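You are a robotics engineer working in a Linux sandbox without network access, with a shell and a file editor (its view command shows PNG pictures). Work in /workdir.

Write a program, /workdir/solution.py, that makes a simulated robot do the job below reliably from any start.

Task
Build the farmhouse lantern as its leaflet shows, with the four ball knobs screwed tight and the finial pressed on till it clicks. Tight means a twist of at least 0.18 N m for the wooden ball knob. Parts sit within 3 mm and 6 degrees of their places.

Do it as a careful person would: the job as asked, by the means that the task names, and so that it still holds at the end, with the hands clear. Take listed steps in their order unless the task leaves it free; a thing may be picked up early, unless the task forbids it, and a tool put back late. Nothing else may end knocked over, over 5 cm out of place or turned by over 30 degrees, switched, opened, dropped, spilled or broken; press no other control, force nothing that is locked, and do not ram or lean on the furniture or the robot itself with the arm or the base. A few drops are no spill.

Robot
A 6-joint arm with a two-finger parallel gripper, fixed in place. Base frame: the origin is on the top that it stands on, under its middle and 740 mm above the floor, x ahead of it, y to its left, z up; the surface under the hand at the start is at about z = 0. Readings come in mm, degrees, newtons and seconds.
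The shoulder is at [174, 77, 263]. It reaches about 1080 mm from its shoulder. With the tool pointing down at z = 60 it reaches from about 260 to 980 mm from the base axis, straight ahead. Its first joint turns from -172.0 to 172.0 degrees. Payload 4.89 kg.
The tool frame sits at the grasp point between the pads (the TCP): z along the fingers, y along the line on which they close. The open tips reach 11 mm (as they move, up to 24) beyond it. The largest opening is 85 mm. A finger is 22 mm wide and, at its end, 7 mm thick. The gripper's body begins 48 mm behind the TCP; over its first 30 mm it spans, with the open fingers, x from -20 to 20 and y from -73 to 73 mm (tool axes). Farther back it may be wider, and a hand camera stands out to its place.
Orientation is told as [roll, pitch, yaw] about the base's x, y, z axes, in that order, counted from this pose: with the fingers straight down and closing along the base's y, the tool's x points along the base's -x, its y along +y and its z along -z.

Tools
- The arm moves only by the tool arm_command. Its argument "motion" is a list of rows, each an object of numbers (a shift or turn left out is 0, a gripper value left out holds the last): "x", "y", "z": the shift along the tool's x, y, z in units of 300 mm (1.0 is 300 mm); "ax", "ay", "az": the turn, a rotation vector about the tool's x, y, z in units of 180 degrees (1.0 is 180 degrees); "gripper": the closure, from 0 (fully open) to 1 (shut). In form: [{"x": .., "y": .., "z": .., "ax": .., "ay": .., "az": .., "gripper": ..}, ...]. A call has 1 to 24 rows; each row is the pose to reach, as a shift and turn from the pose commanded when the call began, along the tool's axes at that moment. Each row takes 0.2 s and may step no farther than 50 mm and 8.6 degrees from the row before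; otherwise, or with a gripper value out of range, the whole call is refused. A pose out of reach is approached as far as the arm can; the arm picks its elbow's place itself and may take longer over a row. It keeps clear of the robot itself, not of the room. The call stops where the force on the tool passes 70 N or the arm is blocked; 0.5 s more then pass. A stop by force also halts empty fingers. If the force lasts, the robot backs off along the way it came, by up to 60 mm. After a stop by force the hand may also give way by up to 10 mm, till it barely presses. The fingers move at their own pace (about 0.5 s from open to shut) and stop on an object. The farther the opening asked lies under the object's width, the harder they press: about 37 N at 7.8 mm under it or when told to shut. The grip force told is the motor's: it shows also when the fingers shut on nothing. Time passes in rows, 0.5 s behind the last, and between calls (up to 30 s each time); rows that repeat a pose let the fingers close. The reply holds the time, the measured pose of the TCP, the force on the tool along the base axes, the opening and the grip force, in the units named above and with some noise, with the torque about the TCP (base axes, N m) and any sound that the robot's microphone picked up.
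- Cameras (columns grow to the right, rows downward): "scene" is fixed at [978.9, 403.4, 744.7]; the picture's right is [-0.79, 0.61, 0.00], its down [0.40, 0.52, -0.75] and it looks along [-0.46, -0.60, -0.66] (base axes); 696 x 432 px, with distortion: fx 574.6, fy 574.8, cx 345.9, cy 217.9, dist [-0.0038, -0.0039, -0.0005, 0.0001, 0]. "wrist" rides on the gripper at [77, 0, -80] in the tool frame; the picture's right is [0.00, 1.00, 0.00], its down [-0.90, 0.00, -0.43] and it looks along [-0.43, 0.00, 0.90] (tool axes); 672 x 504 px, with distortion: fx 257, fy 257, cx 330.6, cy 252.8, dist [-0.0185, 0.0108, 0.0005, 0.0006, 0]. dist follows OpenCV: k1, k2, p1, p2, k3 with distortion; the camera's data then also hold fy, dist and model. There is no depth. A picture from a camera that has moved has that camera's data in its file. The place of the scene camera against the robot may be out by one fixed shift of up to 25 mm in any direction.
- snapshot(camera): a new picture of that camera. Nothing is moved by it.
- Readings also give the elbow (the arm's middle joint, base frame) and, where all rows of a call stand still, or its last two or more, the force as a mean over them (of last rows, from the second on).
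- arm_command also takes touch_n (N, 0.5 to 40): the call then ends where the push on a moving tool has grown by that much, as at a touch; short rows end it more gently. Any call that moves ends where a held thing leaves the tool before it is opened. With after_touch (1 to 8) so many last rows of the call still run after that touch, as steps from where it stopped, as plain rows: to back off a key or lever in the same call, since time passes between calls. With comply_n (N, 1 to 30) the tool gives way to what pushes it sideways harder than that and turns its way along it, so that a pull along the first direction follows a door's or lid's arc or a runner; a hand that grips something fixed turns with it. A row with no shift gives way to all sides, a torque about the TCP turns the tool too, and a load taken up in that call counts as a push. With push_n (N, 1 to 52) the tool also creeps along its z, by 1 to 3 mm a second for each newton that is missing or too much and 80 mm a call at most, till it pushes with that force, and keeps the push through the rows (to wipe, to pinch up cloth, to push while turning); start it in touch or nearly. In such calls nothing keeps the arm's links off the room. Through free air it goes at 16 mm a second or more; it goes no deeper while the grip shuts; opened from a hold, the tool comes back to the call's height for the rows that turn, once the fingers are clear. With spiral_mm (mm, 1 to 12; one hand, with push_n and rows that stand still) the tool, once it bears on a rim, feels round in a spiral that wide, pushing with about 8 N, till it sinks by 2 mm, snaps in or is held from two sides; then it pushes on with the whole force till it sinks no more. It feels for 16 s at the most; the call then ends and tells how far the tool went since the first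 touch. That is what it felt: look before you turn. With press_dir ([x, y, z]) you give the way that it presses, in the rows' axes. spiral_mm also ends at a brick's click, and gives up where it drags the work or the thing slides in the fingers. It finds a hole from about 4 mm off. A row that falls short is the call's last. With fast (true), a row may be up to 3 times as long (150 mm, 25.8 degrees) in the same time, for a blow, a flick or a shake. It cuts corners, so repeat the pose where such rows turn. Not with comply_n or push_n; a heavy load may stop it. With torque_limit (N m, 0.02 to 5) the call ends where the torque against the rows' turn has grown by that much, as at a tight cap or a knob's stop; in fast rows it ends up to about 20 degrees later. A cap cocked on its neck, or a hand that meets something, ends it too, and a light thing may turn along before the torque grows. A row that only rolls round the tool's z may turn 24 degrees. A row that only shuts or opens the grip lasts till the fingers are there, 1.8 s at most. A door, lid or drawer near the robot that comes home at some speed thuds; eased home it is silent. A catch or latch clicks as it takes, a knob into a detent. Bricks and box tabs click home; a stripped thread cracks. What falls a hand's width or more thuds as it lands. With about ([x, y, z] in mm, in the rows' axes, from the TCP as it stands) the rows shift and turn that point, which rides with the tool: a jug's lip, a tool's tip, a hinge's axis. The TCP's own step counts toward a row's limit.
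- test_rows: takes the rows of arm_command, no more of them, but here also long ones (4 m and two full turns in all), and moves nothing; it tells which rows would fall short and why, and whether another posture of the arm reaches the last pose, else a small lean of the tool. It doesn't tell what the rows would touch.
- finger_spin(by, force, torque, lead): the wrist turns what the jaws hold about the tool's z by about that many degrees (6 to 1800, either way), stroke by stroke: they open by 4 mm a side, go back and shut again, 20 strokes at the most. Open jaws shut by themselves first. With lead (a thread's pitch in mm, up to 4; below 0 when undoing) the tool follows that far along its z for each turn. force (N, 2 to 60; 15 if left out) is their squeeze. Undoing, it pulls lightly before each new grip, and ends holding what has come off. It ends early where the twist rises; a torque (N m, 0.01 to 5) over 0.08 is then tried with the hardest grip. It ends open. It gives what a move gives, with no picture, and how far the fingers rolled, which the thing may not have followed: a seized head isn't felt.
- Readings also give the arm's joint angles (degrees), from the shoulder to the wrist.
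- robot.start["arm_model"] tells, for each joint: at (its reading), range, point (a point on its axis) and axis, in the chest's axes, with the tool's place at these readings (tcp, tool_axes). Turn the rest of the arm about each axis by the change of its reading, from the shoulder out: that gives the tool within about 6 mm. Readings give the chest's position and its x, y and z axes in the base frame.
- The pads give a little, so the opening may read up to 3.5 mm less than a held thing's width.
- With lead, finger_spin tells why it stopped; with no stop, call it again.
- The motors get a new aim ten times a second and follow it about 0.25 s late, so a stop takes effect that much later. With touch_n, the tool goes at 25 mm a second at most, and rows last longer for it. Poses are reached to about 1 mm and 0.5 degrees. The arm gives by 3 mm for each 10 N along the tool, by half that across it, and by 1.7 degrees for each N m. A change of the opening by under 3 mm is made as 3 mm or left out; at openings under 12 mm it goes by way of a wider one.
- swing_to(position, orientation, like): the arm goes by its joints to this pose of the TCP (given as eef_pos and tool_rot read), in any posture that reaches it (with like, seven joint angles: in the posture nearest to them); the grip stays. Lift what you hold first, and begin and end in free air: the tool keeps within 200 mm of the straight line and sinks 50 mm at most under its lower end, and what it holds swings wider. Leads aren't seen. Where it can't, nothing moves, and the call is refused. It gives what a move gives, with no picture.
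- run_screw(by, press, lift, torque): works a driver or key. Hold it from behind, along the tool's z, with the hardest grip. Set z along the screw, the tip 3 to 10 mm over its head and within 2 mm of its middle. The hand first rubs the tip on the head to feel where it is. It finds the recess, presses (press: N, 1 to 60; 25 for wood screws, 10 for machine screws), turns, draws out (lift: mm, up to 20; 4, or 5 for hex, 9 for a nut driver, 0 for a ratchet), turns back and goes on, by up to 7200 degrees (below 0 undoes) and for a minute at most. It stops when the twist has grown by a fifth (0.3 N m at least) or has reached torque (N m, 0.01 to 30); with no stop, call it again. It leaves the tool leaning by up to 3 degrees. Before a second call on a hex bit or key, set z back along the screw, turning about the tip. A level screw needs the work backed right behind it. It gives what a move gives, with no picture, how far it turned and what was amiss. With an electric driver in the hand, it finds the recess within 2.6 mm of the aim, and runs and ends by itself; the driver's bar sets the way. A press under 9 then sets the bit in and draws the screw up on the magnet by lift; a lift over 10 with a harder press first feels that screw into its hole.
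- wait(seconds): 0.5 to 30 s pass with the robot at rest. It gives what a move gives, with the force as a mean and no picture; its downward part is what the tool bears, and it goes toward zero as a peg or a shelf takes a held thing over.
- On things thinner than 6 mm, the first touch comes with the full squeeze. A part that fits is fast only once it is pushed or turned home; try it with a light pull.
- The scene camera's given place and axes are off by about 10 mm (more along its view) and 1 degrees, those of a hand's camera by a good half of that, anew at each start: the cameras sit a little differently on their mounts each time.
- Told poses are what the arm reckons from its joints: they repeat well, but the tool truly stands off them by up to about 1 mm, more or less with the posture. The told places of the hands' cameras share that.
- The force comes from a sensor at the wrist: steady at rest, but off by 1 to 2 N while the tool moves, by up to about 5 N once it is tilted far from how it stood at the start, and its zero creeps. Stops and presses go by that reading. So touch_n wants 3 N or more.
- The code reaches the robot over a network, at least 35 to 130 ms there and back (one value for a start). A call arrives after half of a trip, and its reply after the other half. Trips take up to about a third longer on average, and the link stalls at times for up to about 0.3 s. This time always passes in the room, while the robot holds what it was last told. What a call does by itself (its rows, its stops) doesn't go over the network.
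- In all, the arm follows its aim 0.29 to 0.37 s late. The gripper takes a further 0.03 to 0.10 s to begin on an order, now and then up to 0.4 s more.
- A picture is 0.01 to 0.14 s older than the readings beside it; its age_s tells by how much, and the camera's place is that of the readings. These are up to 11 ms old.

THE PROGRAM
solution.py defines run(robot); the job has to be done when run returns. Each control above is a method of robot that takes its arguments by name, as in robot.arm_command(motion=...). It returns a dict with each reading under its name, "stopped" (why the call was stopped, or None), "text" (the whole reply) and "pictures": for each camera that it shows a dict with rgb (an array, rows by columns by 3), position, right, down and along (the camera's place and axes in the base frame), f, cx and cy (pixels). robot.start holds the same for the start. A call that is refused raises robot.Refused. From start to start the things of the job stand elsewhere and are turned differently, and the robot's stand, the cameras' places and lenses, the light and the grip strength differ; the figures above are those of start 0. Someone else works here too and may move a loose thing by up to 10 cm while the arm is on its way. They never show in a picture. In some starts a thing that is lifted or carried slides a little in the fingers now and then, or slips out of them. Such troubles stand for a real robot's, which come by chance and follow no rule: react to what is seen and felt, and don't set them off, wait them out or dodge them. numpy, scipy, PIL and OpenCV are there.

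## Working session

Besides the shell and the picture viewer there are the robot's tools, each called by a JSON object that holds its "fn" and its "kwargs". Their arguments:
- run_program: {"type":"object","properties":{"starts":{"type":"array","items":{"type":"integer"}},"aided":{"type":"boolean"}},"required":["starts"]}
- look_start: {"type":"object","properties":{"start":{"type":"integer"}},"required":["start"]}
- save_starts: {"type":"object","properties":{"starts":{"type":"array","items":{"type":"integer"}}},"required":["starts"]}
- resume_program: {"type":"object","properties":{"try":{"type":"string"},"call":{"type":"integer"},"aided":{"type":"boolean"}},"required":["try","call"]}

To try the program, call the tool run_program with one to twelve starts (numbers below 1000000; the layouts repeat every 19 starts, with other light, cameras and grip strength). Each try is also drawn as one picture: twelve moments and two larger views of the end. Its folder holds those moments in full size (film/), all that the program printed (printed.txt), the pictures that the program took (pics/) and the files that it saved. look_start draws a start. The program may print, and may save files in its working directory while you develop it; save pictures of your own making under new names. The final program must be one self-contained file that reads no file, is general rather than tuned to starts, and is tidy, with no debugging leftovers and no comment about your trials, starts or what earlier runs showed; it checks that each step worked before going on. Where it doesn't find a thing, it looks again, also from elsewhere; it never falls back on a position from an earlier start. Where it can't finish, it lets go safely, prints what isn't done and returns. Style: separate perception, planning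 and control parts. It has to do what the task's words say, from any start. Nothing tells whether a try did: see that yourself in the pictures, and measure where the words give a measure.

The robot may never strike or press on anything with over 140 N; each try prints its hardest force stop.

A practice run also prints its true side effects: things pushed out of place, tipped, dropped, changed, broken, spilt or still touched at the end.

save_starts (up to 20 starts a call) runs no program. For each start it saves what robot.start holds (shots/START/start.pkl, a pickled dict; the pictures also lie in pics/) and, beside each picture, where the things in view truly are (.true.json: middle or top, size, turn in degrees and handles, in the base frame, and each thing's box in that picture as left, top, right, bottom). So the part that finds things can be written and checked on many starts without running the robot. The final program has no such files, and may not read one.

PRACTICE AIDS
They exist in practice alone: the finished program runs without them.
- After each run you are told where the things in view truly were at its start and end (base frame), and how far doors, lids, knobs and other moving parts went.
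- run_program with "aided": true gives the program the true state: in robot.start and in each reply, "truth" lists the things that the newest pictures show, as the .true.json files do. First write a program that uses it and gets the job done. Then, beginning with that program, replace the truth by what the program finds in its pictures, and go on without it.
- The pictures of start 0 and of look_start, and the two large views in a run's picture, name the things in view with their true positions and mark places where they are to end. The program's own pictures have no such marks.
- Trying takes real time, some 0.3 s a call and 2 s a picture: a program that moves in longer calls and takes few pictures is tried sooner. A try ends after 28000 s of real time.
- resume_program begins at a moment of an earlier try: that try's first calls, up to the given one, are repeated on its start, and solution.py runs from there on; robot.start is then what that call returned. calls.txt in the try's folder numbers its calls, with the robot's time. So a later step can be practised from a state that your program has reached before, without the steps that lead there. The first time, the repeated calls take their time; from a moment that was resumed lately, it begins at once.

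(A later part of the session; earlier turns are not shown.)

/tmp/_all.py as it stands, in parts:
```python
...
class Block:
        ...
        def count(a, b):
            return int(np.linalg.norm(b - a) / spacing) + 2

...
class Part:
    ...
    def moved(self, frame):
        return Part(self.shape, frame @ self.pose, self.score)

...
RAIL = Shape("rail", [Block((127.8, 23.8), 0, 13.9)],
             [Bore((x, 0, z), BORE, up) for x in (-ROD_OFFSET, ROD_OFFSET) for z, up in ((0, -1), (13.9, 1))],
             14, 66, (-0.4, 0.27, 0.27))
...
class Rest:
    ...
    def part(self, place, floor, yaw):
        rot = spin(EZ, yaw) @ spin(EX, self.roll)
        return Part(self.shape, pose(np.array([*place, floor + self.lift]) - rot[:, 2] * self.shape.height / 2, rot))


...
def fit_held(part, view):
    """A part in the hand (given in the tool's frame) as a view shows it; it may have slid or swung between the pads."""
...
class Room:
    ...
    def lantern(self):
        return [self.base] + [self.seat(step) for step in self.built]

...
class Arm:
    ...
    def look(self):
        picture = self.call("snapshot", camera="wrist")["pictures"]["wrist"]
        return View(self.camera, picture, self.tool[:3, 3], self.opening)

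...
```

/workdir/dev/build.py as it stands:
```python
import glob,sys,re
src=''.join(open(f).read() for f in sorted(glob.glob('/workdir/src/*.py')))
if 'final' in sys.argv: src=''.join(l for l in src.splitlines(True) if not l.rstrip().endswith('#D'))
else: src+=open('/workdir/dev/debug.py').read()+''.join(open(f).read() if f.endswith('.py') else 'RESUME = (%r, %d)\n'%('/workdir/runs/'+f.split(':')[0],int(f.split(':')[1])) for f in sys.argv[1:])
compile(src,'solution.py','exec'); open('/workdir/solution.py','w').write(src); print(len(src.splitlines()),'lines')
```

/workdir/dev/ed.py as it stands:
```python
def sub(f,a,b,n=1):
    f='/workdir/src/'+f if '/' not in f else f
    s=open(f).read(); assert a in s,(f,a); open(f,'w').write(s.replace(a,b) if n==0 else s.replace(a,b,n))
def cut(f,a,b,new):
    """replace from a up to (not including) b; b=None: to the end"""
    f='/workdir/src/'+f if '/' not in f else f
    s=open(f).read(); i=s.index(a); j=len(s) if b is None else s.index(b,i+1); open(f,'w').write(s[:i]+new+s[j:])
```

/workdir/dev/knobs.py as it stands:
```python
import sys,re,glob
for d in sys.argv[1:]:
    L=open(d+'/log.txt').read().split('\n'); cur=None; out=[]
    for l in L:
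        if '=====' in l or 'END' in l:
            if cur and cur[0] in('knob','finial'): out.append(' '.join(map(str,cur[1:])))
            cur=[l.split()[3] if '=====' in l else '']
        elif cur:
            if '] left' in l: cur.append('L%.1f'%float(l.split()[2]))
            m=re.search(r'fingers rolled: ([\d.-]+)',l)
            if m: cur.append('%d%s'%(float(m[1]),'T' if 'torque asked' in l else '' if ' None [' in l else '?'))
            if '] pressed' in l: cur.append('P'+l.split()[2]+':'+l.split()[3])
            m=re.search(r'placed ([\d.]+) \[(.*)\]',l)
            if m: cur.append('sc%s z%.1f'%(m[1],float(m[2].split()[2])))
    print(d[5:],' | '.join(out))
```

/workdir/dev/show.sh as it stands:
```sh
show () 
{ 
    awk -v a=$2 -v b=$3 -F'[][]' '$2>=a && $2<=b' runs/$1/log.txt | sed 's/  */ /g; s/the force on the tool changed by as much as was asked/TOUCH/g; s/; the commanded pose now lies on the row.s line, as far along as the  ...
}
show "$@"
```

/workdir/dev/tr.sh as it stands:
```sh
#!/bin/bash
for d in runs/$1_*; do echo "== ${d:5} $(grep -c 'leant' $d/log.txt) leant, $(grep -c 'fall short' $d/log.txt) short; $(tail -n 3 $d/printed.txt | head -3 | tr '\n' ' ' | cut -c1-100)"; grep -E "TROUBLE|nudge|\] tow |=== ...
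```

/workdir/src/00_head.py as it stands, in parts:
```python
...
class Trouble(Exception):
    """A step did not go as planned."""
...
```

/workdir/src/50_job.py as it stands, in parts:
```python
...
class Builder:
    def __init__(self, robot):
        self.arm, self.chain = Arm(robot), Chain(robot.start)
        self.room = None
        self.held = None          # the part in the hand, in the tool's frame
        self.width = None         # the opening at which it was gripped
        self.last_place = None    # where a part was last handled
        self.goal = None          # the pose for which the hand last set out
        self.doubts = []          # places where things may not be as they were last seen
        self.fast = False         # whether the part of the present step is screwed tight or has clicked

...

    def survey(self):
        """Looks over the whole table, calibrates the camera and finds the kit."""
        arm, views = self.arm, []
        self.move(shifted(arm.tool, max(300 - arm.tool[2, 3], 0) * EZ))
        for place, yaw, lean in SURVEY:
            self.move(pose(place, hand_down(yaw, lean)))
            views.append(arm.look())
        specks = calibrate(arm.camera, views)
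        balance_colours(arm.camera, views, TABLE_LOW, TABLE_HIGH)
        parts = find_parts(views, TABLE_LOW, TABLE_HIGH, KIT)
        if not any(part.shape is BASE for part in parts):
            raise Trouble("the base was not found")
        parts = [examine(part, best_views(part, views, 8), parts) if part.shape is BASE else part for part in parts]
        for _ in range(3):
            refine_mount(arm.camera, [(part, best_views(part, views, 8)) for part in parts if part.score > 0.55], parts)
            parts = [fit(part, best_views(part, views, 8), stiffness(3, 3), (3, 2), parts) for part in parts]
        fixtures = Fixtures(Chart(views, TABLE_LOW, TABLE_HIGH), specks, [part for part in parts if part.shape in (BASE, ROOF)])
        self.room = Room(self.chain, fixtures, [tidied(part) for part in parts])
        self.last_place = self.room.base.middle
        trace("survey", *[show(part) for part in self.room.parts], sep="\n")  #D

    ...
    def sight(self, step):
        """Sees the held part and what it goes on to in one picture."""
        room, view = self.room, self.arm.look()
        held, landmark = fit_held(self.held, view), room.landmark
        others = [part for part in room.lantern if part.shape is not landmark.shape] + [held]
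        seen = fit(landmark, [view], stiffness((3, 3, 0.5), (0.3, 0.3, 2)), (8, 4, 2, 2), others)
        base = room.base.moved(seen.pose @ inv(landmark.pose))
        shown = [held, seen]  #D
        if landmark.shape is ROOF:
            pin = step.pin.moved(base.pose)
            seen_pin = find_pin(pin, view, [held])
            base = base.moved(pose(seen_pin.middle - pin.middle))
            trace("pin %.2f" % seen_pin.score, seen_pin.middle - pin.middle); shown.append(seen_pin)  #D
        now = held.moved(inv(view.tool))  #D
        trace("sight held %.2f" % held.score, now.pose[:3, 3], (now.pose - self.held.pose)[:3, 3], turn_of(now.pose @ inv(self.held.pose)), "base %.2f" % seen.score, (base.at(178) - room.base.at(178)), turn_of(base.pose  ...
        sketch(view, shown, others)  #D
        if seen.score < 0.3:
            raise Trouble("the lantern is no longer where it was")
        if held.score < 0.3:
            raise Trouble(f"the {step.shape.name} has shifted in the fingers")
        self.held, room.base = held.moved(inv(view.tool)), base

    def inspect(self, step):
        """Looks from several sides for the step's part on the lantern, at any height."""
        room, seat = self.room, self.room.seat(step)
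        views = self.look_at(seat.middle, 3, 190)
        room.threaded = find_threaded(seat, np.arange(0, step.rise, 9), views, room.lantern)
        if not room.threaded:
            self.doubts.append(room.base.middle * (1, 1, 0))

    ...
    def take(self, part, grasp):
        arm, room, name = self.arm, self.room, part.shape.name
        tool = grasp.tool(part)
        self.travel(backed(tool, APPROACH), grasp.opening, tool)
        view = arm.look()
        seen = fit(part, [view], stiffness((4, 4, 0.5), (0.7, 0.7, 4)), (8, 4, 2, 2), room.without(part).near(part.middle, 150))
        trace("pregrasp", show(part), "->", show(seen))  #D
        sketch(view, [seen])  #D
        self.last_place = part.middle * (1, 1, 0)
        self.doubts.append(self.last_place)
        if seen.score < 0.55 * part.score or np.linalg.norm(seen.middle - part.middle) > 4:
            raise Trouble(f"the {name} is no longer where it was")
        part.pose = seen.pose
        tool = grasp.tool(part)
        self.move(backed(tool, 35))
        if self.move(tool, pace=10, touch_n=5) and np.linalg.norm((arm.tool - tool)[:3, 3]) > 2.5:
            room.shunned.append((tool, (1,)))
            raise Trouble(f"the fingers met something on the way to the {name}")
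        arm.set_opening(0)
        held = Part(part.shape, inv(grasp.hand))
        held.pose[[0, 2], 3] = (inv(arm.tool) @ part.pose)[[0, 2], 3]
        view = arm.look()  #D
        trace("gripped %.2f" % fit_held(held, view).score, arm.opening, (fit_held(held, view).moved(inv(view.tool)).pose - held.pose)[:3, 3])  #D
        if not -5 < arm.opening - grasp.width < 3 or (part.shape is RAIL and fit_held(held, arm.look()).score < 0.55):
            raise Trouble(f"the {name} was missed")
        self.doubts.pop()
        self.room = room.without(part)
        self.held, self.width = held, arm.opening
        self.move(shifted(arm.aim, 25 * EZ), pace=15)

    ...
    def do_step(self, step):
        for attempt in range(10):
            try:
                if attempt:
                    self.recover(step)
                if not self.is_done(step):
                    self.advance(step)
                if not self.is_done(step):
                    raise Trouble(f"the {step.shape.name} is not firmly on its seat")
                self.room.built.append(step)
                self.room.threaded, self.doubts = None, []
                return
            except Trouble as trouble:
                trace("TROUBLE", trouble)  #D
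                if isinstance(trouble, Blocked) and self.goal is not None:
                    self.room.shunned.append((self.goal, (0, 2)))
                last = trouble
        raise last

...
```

```bash
cd /workdir; ls -d runs/023*; dev/tr.sh 023; for s in 40 50; do ls runs/023_start$s 2>/dev/null | tail -3; tail -n 3 runs/023_start$s/log.txt | cut -c1-200; done
```

```text
runs/023_start38
runs/023_start39
runs/023_start40
runs/023_start41
runs/023_start43
runs/023_start44
runs/023_start49
runs/023_start50
runs/023_start51
runs/023_start52
runs/023_start54
runs/023_start55
== 023_start38 0 leant, 0 short; The lantern is built. 
== 023_start39 0 leant, 0 short; The lantern is built. 
  4 rail: [152] TROUBLE the rail is not firmly on its seat
  4 rail: [175] nudge [ 379.88 -313.82   97.2 ] [ 379.92 -313.83   85.  ] [ 0.    0.42 -0.91]
== 023_start40 0 leant, 0 short; 
  1 candle: [69] TROUBLE the candle slipped out of the fingers
  3 rail: [194] TROUBLE the rail is not firmly on its seat
  3 rail: [217] nudge [ 500.32 -228.66  160.58] [ 500.26 -228.55   68.87] [-0.72 -0.26 -0.64]
== 023_start41 0 leant, 0 short; The lantern is built. 
  6 spindle: [199] TROUBLE the spindle is not firmly on its seat
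  19 finial: [626] TROUBLE the finial slipped out of the fingers
== 023_start43 0 leant, 0 short; The lantern is built. 
  4 rail: [138] TROUBLE the rail was missed
  18 knob: [591] TROUBLE the knob does not get tight
== 023_start44 0 leant, 0 short; The lantern is built. 
  15 knob: [428] TROUBLE the knob is not firmly on its seat
== 023_start49 0 leant, 1 short; The lantern is built. 
  13 rail: [560] tow rail [ 174.3 -118.3   14.3] tilt 6.9 hd 88.8 sc 0.49 [180.46 -68.49  42.44] [86.6 50.   0. ] rail [233.1 -58.
  13 rail: [561] TROUBLE a pose is out of the robot's reach
  13 rail: [599] tow rail [ 174.3 -118.4   14.8] tilt 6.5 hd 88.8 sc 0.49 [179.51 -70.67  42.44] [86.6 50.   0. ] rail [232.8 -58.
  16 knob: [773] TROUBLE the knob is not firmly on its seat
== 023_start50 0 leant, 0 short; 
  2 rail: [91] TROUBLE the rail was missed
== 023_start51 0 leant, 0 short; The lantern is built. 
== 023_start52 0 leant, 4 short; Stopped because the finial is no longer where it was. Not done: finial. 
  19 finial: [648] TROUBLE the finial is no longer where it was
  19 finial: [683] TROUBLE the finial is no longer where it was
  19 finial: [718] TROUBLE the finial is no longer where it was
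  19 finial: [753] TROUBLE the finial is no longer where it was
  19 finial: [788] TROUBLE the finial is no longer where it was
  19 finial: [823] TROUBLE the finial is no longer where it was
  19 finial: [858] TROUBLE the finial is no longer where it was
  19 finial: [893] TROUBLE the finial is no longer where it was
  19 finial: [928] TROUBLE the finial is no longer where it was
  19 finial: [963] TROUBLE the finial is no longer where it was
== 023_start54 0 leant, 0 short; The lantern is built. 
  6 spindle: [199] TROUBLE the spindle is not firmly on its seat
== 023_start55 0 leant, 0 short; The lantern is built. 
  8 spindle: [238] TROUBLE the spindle slipped out of the fingers
  15 knob: [466] TROUBLE the knob is not firmly on its seat
  19 finial: [653] TROUBLE the finial is no longer where it was
sk582.jpg
sk592.jpg
solution.py
[592] placed 0.85 [-0.52  1.35  0.02] 0.81
[592] ===== 17 knob [-50. -50. 166.] clock 1136.2
[594] rows 15 85.3 {} [ 741.  -137.4  153.7] err [ 0.33  0.97  0.28 -0.18 -0.08  0.3 ] F [0.7, 0.8, 1.2] op 85.2 None 
sk506.jpg
sk516.jpg
solution.py
[518] rows 16 85.3 {} [ 799.2 -108.8  159.9] err [-0.49 -0.29  0.29 -0.1   0.02 -0.21] F [-0.7, -0.2, -1.5] op 85.1 None 
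[521] rows 9 85.3 {} [ 799.8 -184.8  134.8] err [ 0.11 -0.07 -0.04  0.14 -0.1  -0.2 ] F [0.7, 0.2, 0.0] op 85.1 None 
[524] rows 15 85.3 {} [853.8 -54.4 135.1] err [ 0.21  0.22  0.26 -0.11 -0.16  0.13] F [0.6, -0.6, -0.9] op 85.1 None 
```

```bash
cd /workdir && for d in runs/023*; do echo ${d:5} $(stat -c %y $d/ck.pkl | cut -c12-19) $(stat -c %y $d/log.txt | cut -c12-19) $(grep END $d/log.txt | cut -c1-70); done; free -m | head -2; df -h /workdir | tail -1; du -sh runs; dev/show.sh 023_start52 636 684 200 | grep -v "85.3 {}"
```

```text
023_start38 19:11:59 19:51:46 [633] END real 2721.92 cpu 219.09
023_start39 19:11:51 19:52:02 [642] END real 2748.22 cpu 249.17
023_start40 19:11:31 19:26:00
023_start41 19:11:38 19:53:59 [684] END real 2865.46 cpu 251.9
023_start43 19:11:57 19:51:49 [674] END real 2724.73 cpu 240.58
023_start44 19:11:52 19:54:17 [613] END real 2882.97 cpu 215.1
023_start49 19:11:31 20:00:04 [992] END real 3218.47 cpu 325.44
023_start50 19:11:55 19:26:00
023_start51 19:11:57 19:51:48 [613] END real 2723.05 cpu 219.99
023_start52 19:11:49 19:57:55 [966] END real 3073.1 cpu 319.09
023_start54 19:11:58 19:52:18 [695] END real 2736.88 cpu 217.64
023_start55 19:12:03 19:55:15 [730] END real 2916.76 cpu 251.41
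               total        used        free      shared  buff/cache   available
Mem:            3987         398        3016          13         817        3588
/dev/vda        252G   12G   70G  15% /
11G	runs
[636] rows 16 None {} [ 679.2 -304.5 65.4] err [ 0.2 -0.25 0.15 0.08 0.1 0.1 ] F [-0.2, 0.0, -0.2] op 21.6 None 
[637] rows 7 None {'touch_n': 4} [ 679. -303.9 34.8] err [0. 0.35 3.55 0.08 0.1 0.1 ] F [0.0, 0.5, 0.1] op 21.6 stopped in row 7: TOUCH 
[637] down [ 0. 0.35 -0.45]
[638] rows 2 31.6 {} [ 679. -303.9 34.8] err [0. 0. 0. 0. 0. 0.] F [-0.1, 0.8, -0.5] op 31.7 None 
[639] rows 5 None {} [ 679. -303.3 104.9] err [-0.12 -0.01 0.1 0. 0. 0. ] F [-0.4, 0.3, -1.2] op 31.7 None 
[645] examine finial [ 679. -296.5 20. ] tilt 90.0 hd 90.0 sc 1.00 -> finial [ 677. -296.1 20. ] tilt 88.0 hd 90.3 sc 0.73 2
[645] plan finial [ 677. -296.1 20. ] tilt 88.0 hd 90.3 sc 0.73 merit 19 lean 44 finial [ 679. -296.5 30. ] tilt 0.0 hd 90.0 sc 0.00
[647] rows 14 40 {} [ 676.5 -240.9 84.9] err [-0.21 -0.24 -0.07 0.09 0.22 0.09] F [-1.9, 3.5, 0.8] op 40.8 None 
[648] pregrasp finial [ 677. -296.1 20. ] tilt 88.0 hd 90.3 sc 0.73 -> finial [ 676. -298. 20.2] tilt 88.0 hd 93.1 sc 0.35
[648] TROUBLE the finial is no longer where it was
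[649] rows 2 50.8 {} [ 676.6 -240.9 85.1] err [ 0.02 -0.1 0.17 0.04 0.11 0.05] F [-1.3, 3.3, 0.6] op 50.9 None 
[650] rows 6 None {} [ 676.5 -212.7 143.1] err [ 0.03 0.35 -0.63 0.04 0.11 0.05] F [-1.5, 2.8, -0.3] op 50.9 None 
[662] lantern base [ 366.7 -251.1 97.8] tilt 0.4 hd 71.0 sc 0.67 -> base [ 366.7 -249.9 97.1] tilt 0.2 hd 70.8 sc 0.61 4
[674] examine finial [ 677. -296.1 20. ] tilt 88.0 hd 90.3 sc 0.73 -> finial [ 676.8 -296.3 19.9] tilt 88.3 hd 90.4 sc 0.62 4
[674] look about [ 676.99 -296.11 0. ] []
[680] examine finial [ 676.8 -296.3 19.9] tilt 88.3 hd 90.4 sc 0.62 -> finial [ 677. -296. 19.7] tilt 88.4 hd 90.3 sc 0.72 2
[680] plan finial [ 677. -296. 19.7] tilt 88.4 hd 90.3 sc 0.72 merit 19 lean 44 finial [ 679. -296.5 30. ] tilt 0.0 hd 90.0 sc 0.00
[682] rows 15 40 {} [ 676.7 -240. 84.3] err [ 0.01 0.33 -0.2 0.01 0. -0.03] F [-1.2, 2.7, 0.4] op 40.8 None 
[683] pregrasp finial [ 677. -296. 19.7] tilt 88.4 hd 90.3 sc 0.72 -> finial [ 675.8 -299.2 19.9] tilt 88.3 hd 93.5 sc 0.32
[683] TROUBLE the finial is no longer where it was
[684] rows 2 50.8 {} [ 676.7 -240.1 84.2] err [ 0. 0.03 -0.18 0. 0. -0.02] F [-1.8, 3.0, 0.2] op 50.9 None 
```

```bash
cd /workdir && cat dev/pics.py | head -20; ls runs/023_start52/sk64* runs/023_start52/sk68*
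```

```text
import sys,cv2,numpy as np,glob
# pics.py cols x0 y0 x1 y1 scale run:call ...
n=int(sys.argv[1]);x0,y0,x1,y1=map(int,sys.argv[2:6]);s=float(sys.argv[6]);ims=[]
for a in sys.argv[7:]:
    r,k=a.split(':');f=glob.glob('/workdir/runs/%s/sk%s.jpg'%(r,k if '_' in k else '%03d'%int(k)))[0];im=cv2.imread(f)
    if im.shape[:2]==(1008,1344): im=im[y0:y1,x0:x1]
    im=cv2.resize(im,None,fx=s,fy=s,interpolation=cv2.INTER_AREA if s<1 else cv2.INTER_CUBIC);cv2.putText(im,a,(5,18),0,.6,(0,0,255),2);ims.append(im)
h=max(i.shape[0] for i in ims);w=max(i.shape[1] for i in ims)
ims=[np.pad(i,((0,h-i.shape[0]),(0,w-i.shape[1]),(0,0))) for i in ims];ims+=[ims[0]*0]*(-len(ims)%n)
cv2.imwrite('/workdir/v/a.png',np.vstack([np.hstack(ims[k:k+n]) for k in range(0,len(ims),n)]))
runs/023_start52/sk645.jpg
runs/023_start52/sk648.jpg
runs/023_start52/sk680.jpg
runs/023_start52/sk683.jpg
```

```bash
cd /workdir && python dev/pics.py 2 500 350 850 700 1.6 023_start52:648 023_start52:683 023_start52:645 023_start52:680
```

```text
(no output)
```

View /workdir/v/a.png

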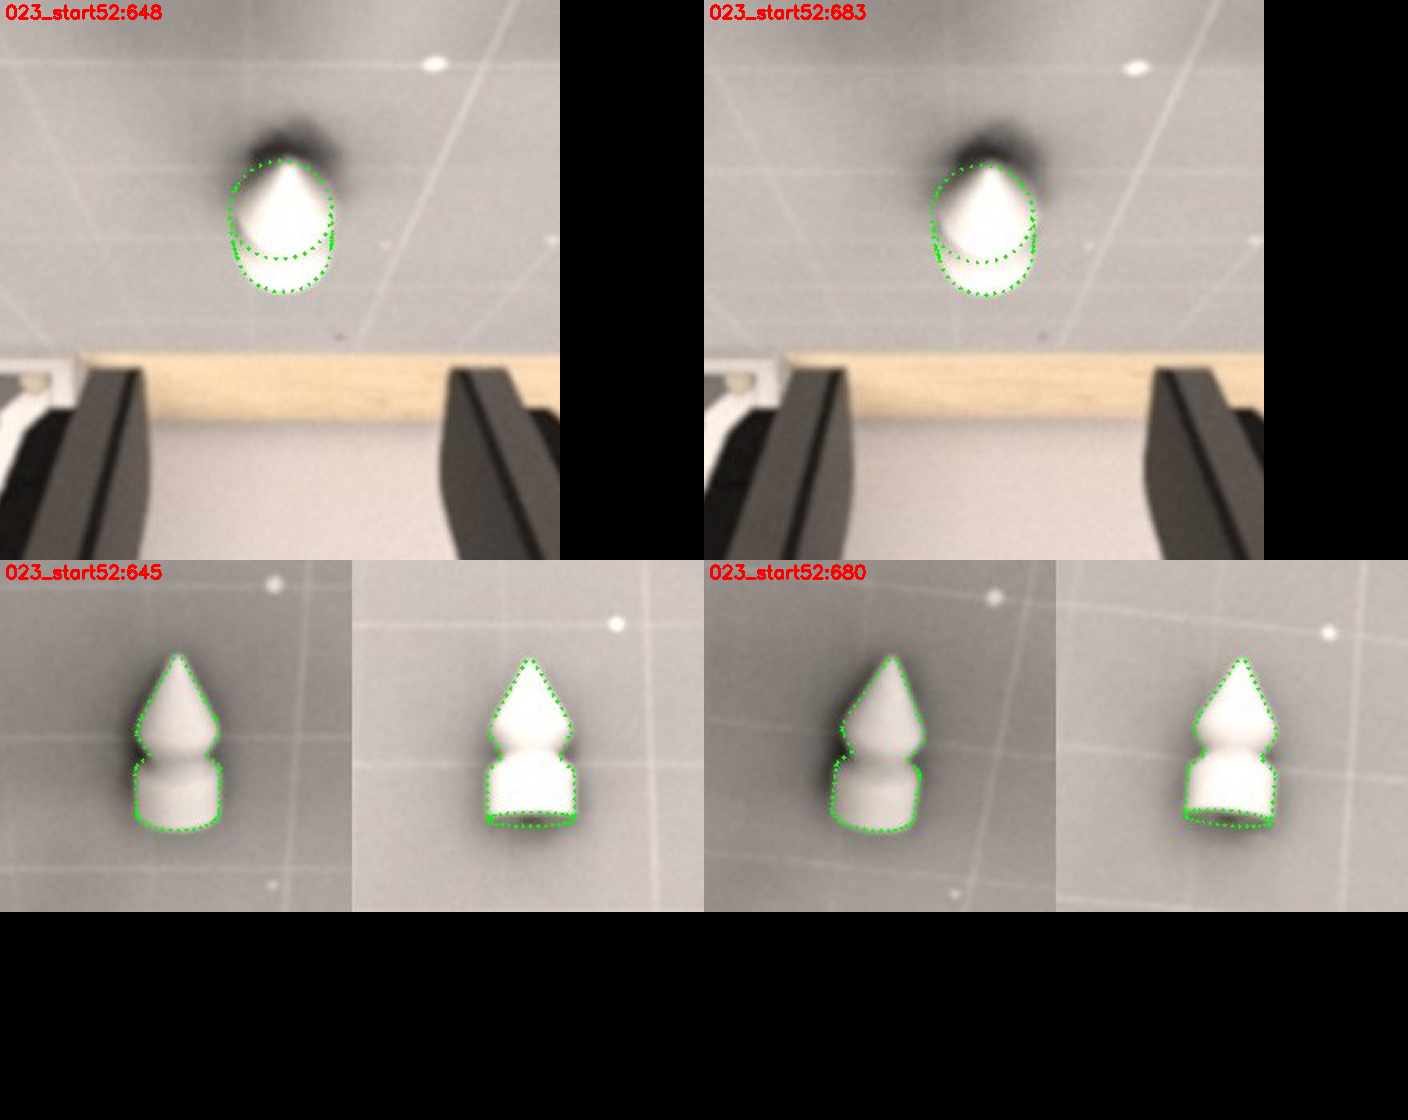

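```bash
cd /workdir && for a in "41 195 223" "44 426 452" "49 771 797" "43 578 625" "55 464 490"; do set -- $a; echo "-- $1"; dev/show.sh 023_start$1 $2 $3 190 | grep -E "placed|left|spin|TROUBLE|====="; done; cat runs/02[23]_*/log.txt | python -c "
import sys,re,collections,numpy as np
S=collections.defaultdict(list); cur=''
for l in sys.stdin:
    if '=====' in l: cur=l.split()[3]
    m=re.search(r'sight held ([\d.]+).* base ([\d.]+)',l)
    if m: S['held '+cur].append(float(m[1])); S['base '+cur].append(float(m[2]))
    m=re.search(r'pregrasp.*sc ([\d.]+) ->.*sc ([\d.]+)',l)
    if m: S['pre '+cur].append(float(m[2])/float(m[1]))
    m=re.search(r'\] (gripped|placed|pin) ([\d.]+)',l)
    if m: S[m[1]+' '+cur].append(float(m[2]))
    m=re.search(r'\] lantern.*sc ([\d.]+) \d',l)
    if m: S['lantern'].append(float(m[1]))
for k in sorted(S): print(k,len(S[k]),np.round(sorted(S[k])[:5],2),'med %.2f'%np.median(S[k]))
"
```

```text
-- 41
[196] left 1.01 rise 128.0 short 0 [-0.04 -0.29 1.01]
[199] placed 0.70 [0.01 1.22 3.4 ] 0.12
[199] TROUBLE the spindle is not firmly on its seat
[222] placed 0.65 [-0.11 0.02 0.24] 0.11
[222] ===== 7 spindle [-50. 50. 50.] clock 336.9
-- 44
[428] placed 0.39 [ 1.04 -0.15 -2.85] 0.76
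[428] TROUBLE the knob is not firmly on its seat
[449] placed 0.80 [ 0.3 0.18 -0.82] 0.47
[449] ===== 16 knob [-50. 50. 166.] clock 830.4
-- 49
[773] placed 0.84 [-2.15 1.76 -1.06] 2.31
[773] TROUBLE the knob is not firmly on its seat
[794] placed 0.84 [-0.04 -0.13 -0.38] 0.68
[794] ===== 17 knob [-50. -50. 166.] clock 1585.1
-- 43
[590] left 8.25 rise 12.0 short 0 [-1.03 -0.66 8.25]
[591] spin 1440 0.26 [ 480.1 -304.4 232.4] -20.2 F [-0.1, -0.3, 0.3] M [0.04, 0.01, -0.02] op 0.0 the grip shut on nothing ['fingers rolled: 860.0', 'strokes: 6']
[591] TROUBLE the knob does not get tight
[614] placed 0.85 [-0.45 -0.23 3.01] 1.14
[618] spin 1440 0.26 [ 478.7 -304.7 208.4] -205.3 F [-0.1, 0.9, 0.2] M [-0.15, 0.02, -0.03] op 41.9 None ['fingers rolled: 1090.0', 'strokes: 7']
[620] spin 1440 0.26 [ 479.5 -305.6 208.3] -78.2 F [-0.2, 0.6, 0.7] M [-0.1, 0.01, -0.01] op 41.9 the twist at the wrist rose to the torque asked for ['fingers rolled: 260.0', 'strokes: 4']
[623] placed 0.77 [-0.01 -0.75 0.43] 0.68
[623] ===== 19 finial [ 0. 0. 206.] clock 1550.8
-- 55
[466] placed 0.82 [ 2.79 1.38 -0.62] 2.37
[466] TROUBLE the knob is not firmly on its seat
[487] placed 0.77 [ 0.31 -0.11 0.4 ] 0.69
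[487] ===== 16 knob [-50. 50. 166.] clock 880.3
base candle 44 [0.62 0.63 0.64 0.65 0.65] med 0.71
base cup 44 [0.55 0.58 0.58 0.59 0.6 ] med 0.66
base finial 20 [0.53 0.6  0.65 0.67 0.68] med 0.70
base knob 85 [0.37 0.45 0.47 0.52 0.53] med 0.67
base rail 183 [0.36 0.45 0.45 0.45 0.45] med 0.68
base roof 22 [0.58 0.6  0.6  0.6  0.6 ] med 0.63
base spindle 88 [0.54 0.58 0.59 0.61 0.62] med 0.72
gripped candle 24 [0.34 0.38 0.38 0.39 0.39] med 0.43
gripped cup 22 [0.44 0.45 0.47 0.47 0.47] med 0.55
gripped finial 52 [0.33 0.36 0.39 0.41 0.43] med 0.66
gripped knob 105 [0.24 0.37 0.44 0.46 0.5 ] med 0.69
gripped rail 196 [0.01 0.13 0.23 0.58 0.59] med 0.85
gripped roof 35 [0.58 0.62 0.62 0.62 0.63] med 0.70
gripped spindle 101 [0.43 0.44 0.48 0.49 0.5 ] med 0.63
held candle 44 [0.39 0.4  0.42 0.42 0.42] med 0.48
held cup 44 [0.41 0.43 0.44 0.45 0.45] med 0.54
held finial 20 [0.58 0.7  0.72 0.73 0.74] med 0.80
held knob 85 [0.55 0.6  0.6  0.61 0.62] med 0.70
held rail 183 [0.66 0.72 0.73 0.73 0.73] med 0.83
held roof 22 [0.62 0.63 0.65 0.65 0.69] med 0.71
held spindle 88 [0.41 0.41 0.43 0.44 0.46] med 0.62
lantern 46 [0.6  0.6  0.6  0.61 0.61] med 0.69
pin finial 20 [0.71 0.72 0.72 0.72 0.74] med 0.79
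pin knob 85 [0.54 0.54 0.55 0.56 0.57] med 0.74
placed candle 22 [0.53 0.54 0.55 0.55 0.57] med 0.60
placed cup 22 [0.56 0.56 0.57 0.58 0.58] med 0.63
placed finial 19 [0.64 0.69 0.7  0.71 0.71] med 0.73
placed knob 88 [0.39 0.72 0.75 0.76 0.77] med 0.83
placed rail 182 [0.23 0.61 0.64 0.64 0.66] med 0.80
placed roof 22 [0.56 0.61 0.61 0.64 0.65] med 0.69
placed spindle 90 [0.55 0.56 0.58 0.58 0.58] med 0.68
pre candle 24 [0.74 0.85 0.86 0.87 0.88] med 0.92
pre cup 22 [0.86 0.86 0.88 0.89 0.89] med 0.93
pre finial 65 [0.44 0.44 0.46 0.47 0.48] med 0.93
pre knob 107 [0.26 0.73 0.8  0.81 0.85] med 1.05
pre rail 196 [0.85 0.9  0.9  0.91 0.91] med 1.00
pre roof 35 [0.9  0.9  0.9  0.91 0.92] med 0.97
pre spindle 101 [0.87 0.87 0.91 0.91 0.92] med 1.06
```

```bash
cd /workdir && cat > /tmp/e.py <<'EOF'
exec(open('/workdir/dev/ed.py').read())
J='50_job.py'
sub(J,'''        self.fast = False         # whether''','''        self.alarms = []          # what single pictures have called into question in the present step
        self.fast = False         # whether''')
sub(J,'''    def survey(self):''','''    def confirmed(self, good, alarm):
        """Whether a single picture bears out what is expected; if not, that is a trouble, unless a closer look has
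        twice found nothing amiss."""
        if not good and self.alarms.count(alarm) < 2:
            self.alarms.append(alarm)
            raise Trouble(alarm)
        return good

    def survey(self):''')
cut(J,'        if seen.score < 0.3:\n','    def inspect','''        if self.confirmed(seen.score > 0.3, "the lantern is no longer where it was"):
            room.base = base
        if self.confirmed(held.score > 0.3, f"the {step.shape.name} has shifted in the fingers"):
            self.held = held.moved(inv(view.tool))

''')
sub(J,'''        if seen.score < 0.55 * part.score or np.linalg.norm(seen.middle - part.middle) > 4:
            raise Trouble(f"the {name} is no longer where it was")
        part.pose = seen.pose
''','''        if self.confirmed(seen.score > 0.55 * part.score and np.linalg.norm(seen.middle - part.middle) < 4,
                          f"the {name} is no longer where it was"):
            part.pose = seen.pose
''')
sub(J,'''        if not -5 < arm.opening - grasp.width < 3 or (part.shape is RAIL and fit_held(held, arm.look()).score < 0.55):
            raise Trouble(f"the {name} was missed")
''','''        if not -5 < arm.opening - grasp.width < 3:
            raise Trouble(f"the {name} was missed")
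        if part.shape is RAIL:
            self.confirmed(fit_held(held, arm.look()).score > 0.55, "the rail is not gripped where it should be")
''')
sub(J,'self.room.threaded, self.doubts = None, []','self.room.threaded, self.doubts, self.alarms = None, [], []')
EOF
python /tmp/e.py && python dev/build.py && python -c "import solution" && python dev/knobs.py runs/023_* | cut -c1-220; grep -c "heard: snap" runs/023_*/log.txt | tr '\n' ' '
```

```text
2145 lines
023_start38 L6.2 1160 900 147T sc0.89 z-0.3 | L9.7 L6.2 930 900 541 192T sc0.81 z-2.2 | L6.0 1020 900 266T sc0.81 z-0.6 | L6.1 1070 900 234T sc0.84 z-0.4 | L1.8 P20:[0.5 sc0.73 z-0.2
023_start39 L6.7 1120 900 128T sc0.83 z-0.3 | L6.5 1040 900 252T sc0.87 z-0.5 | L6.7 990 900 304T sc0.81 z-0.5 | L6.4 1070 900 240T sc0.81 z-0.3 | L6.7 L1.9 P20:[-1.12 sc0.73 z-0.1
023_start40 L11.9 L6.4 1120 900 209T sc0.84 z-0.3 | L7.6 1070 900 220T sc0.85 z0.0
023_start41 L13.0 L7.8 1060 900 247T sc0.80 z-0.1 | L7.7 1130 900 130T sc0.80 z-0.3 | L6.7 1030 900 266T sc0.84 z0.3 | L10.1 L5.8 1130 900 209T sc0.84 z0.9 | L7.5 L1.9 P20:[0.73 sc0.64 z2.5
023_start43 L6.5 1120 900 135T sc0.89 z0.8 | L6.2 890 900 383T sc0.88 z-0.1 | L6.8 990 900 280T sc0.81 z-0.3 | L8.2 860? sc0.85 z3.0 1090 260T sc0.77 z0.4 | L7.6 L1.6 P20:[0.44 sc0.69 z0.8
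023_start44 L6.7 1010 900 446T sc0.39 z-2.9 sc0.80 z-0.8 | L6.4 960 900 304T sc0.84 z-1.1 | L6.4 1020 900 252T sc0.85 z-0.8 | L6.5 1090 900 201T sc0.81 z-0.9 | L6.9 L1.9 P20:[-0.97 sc0.71 z0.2
023_start49 L6.1 1130 900 127T sc0.88 z-0.1 | L11.4 L6.4 1050 900 477 262T sc0.84 z-1.1 sc0.84 z-0.4 | L6.6 1180 900 205T sc0.83 z-0.7 | L6.2 1050 900 478 365T sc0.83 z-0.1 | L2.3 P20:[-0.3 sc0.74 z0.4
023_start50 L11.3 L8.1 970 900 302T sc0.86 z0.5 | L7.8 1060 900 225T sc0.88 z0.9
023_start51 L6.3 1130 900 133T sc0.88 z-0.1 | L9.9 L6.5 900 900 407T sc0.88 z-1.3 | L10.8 L6.1 1150 900 133T sc0.82 z0.2 | L6.3 1040 900 253T sc0.85 z-0.4 | L1.5 P20:[0.43 sc0.72 z0.2
023_start52 L11.3 L7.2 1060 900 330T sc0.85 z-0.2 | L10.4 L6.5 980 900 304T sc0.76 z-0.3 | L6.3 1030 900 293T sc0.72 z2.0 | L11.2 L6.0 960 900 304T sc0.87 z1.0 | 
023_start54 L6.7 1120 900 149T sc0.87 z1.8 | L11.4 L6.5 890 900 390T sc0.81 z0.6 | L5.9 1010 900 277T sc0.79 z0.6 | L7.0 890 900 406T sc0.78 z-0.6 | L1.5 P20:[ sc0.72 z1.6
023_start55 L6.6 1130 900 127T sc0.82 z-0.6 sc0.77 z0.4 | L6.5 1050 900 226T sc0.85 z-0.3 | L5.8 1000 900 310T sc0.80 z-0.3 | L6.5 890 900 405T sc0.77 z-0.6 | L4.9 L0.5 P20:[0.34 sc0.76 z0.6
runs/023_start38/log.txt:1 runs/023_start39/log.txt:1 runs/023_start40/log.txt:0 runs/023_start41/log.txt:1 runs/023_start43/log.txt:1 runs/023_start44/log.txt:1 runs/023_start49/log.txt:1 runs/023_start50/log.txt:0 runs/023_start51/log.txt:1 runs/023_start52/log.txt:0 runs/023_start54/log.txt:1 runs/023_start55/log.txt:1 
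```

```bash
cd /workdir && grep -h -o "heard: [a-z, ]*" runs/02[23]_*/log.txt | sort | uniq -c; rm -rf runs/00[1-4]_*/pics runs/01[0-7]_*/pics runs/021_*/pics; du -sh runs
```

```text
     19 heard: snap
      7 heard: thud
7.8G	runs
```

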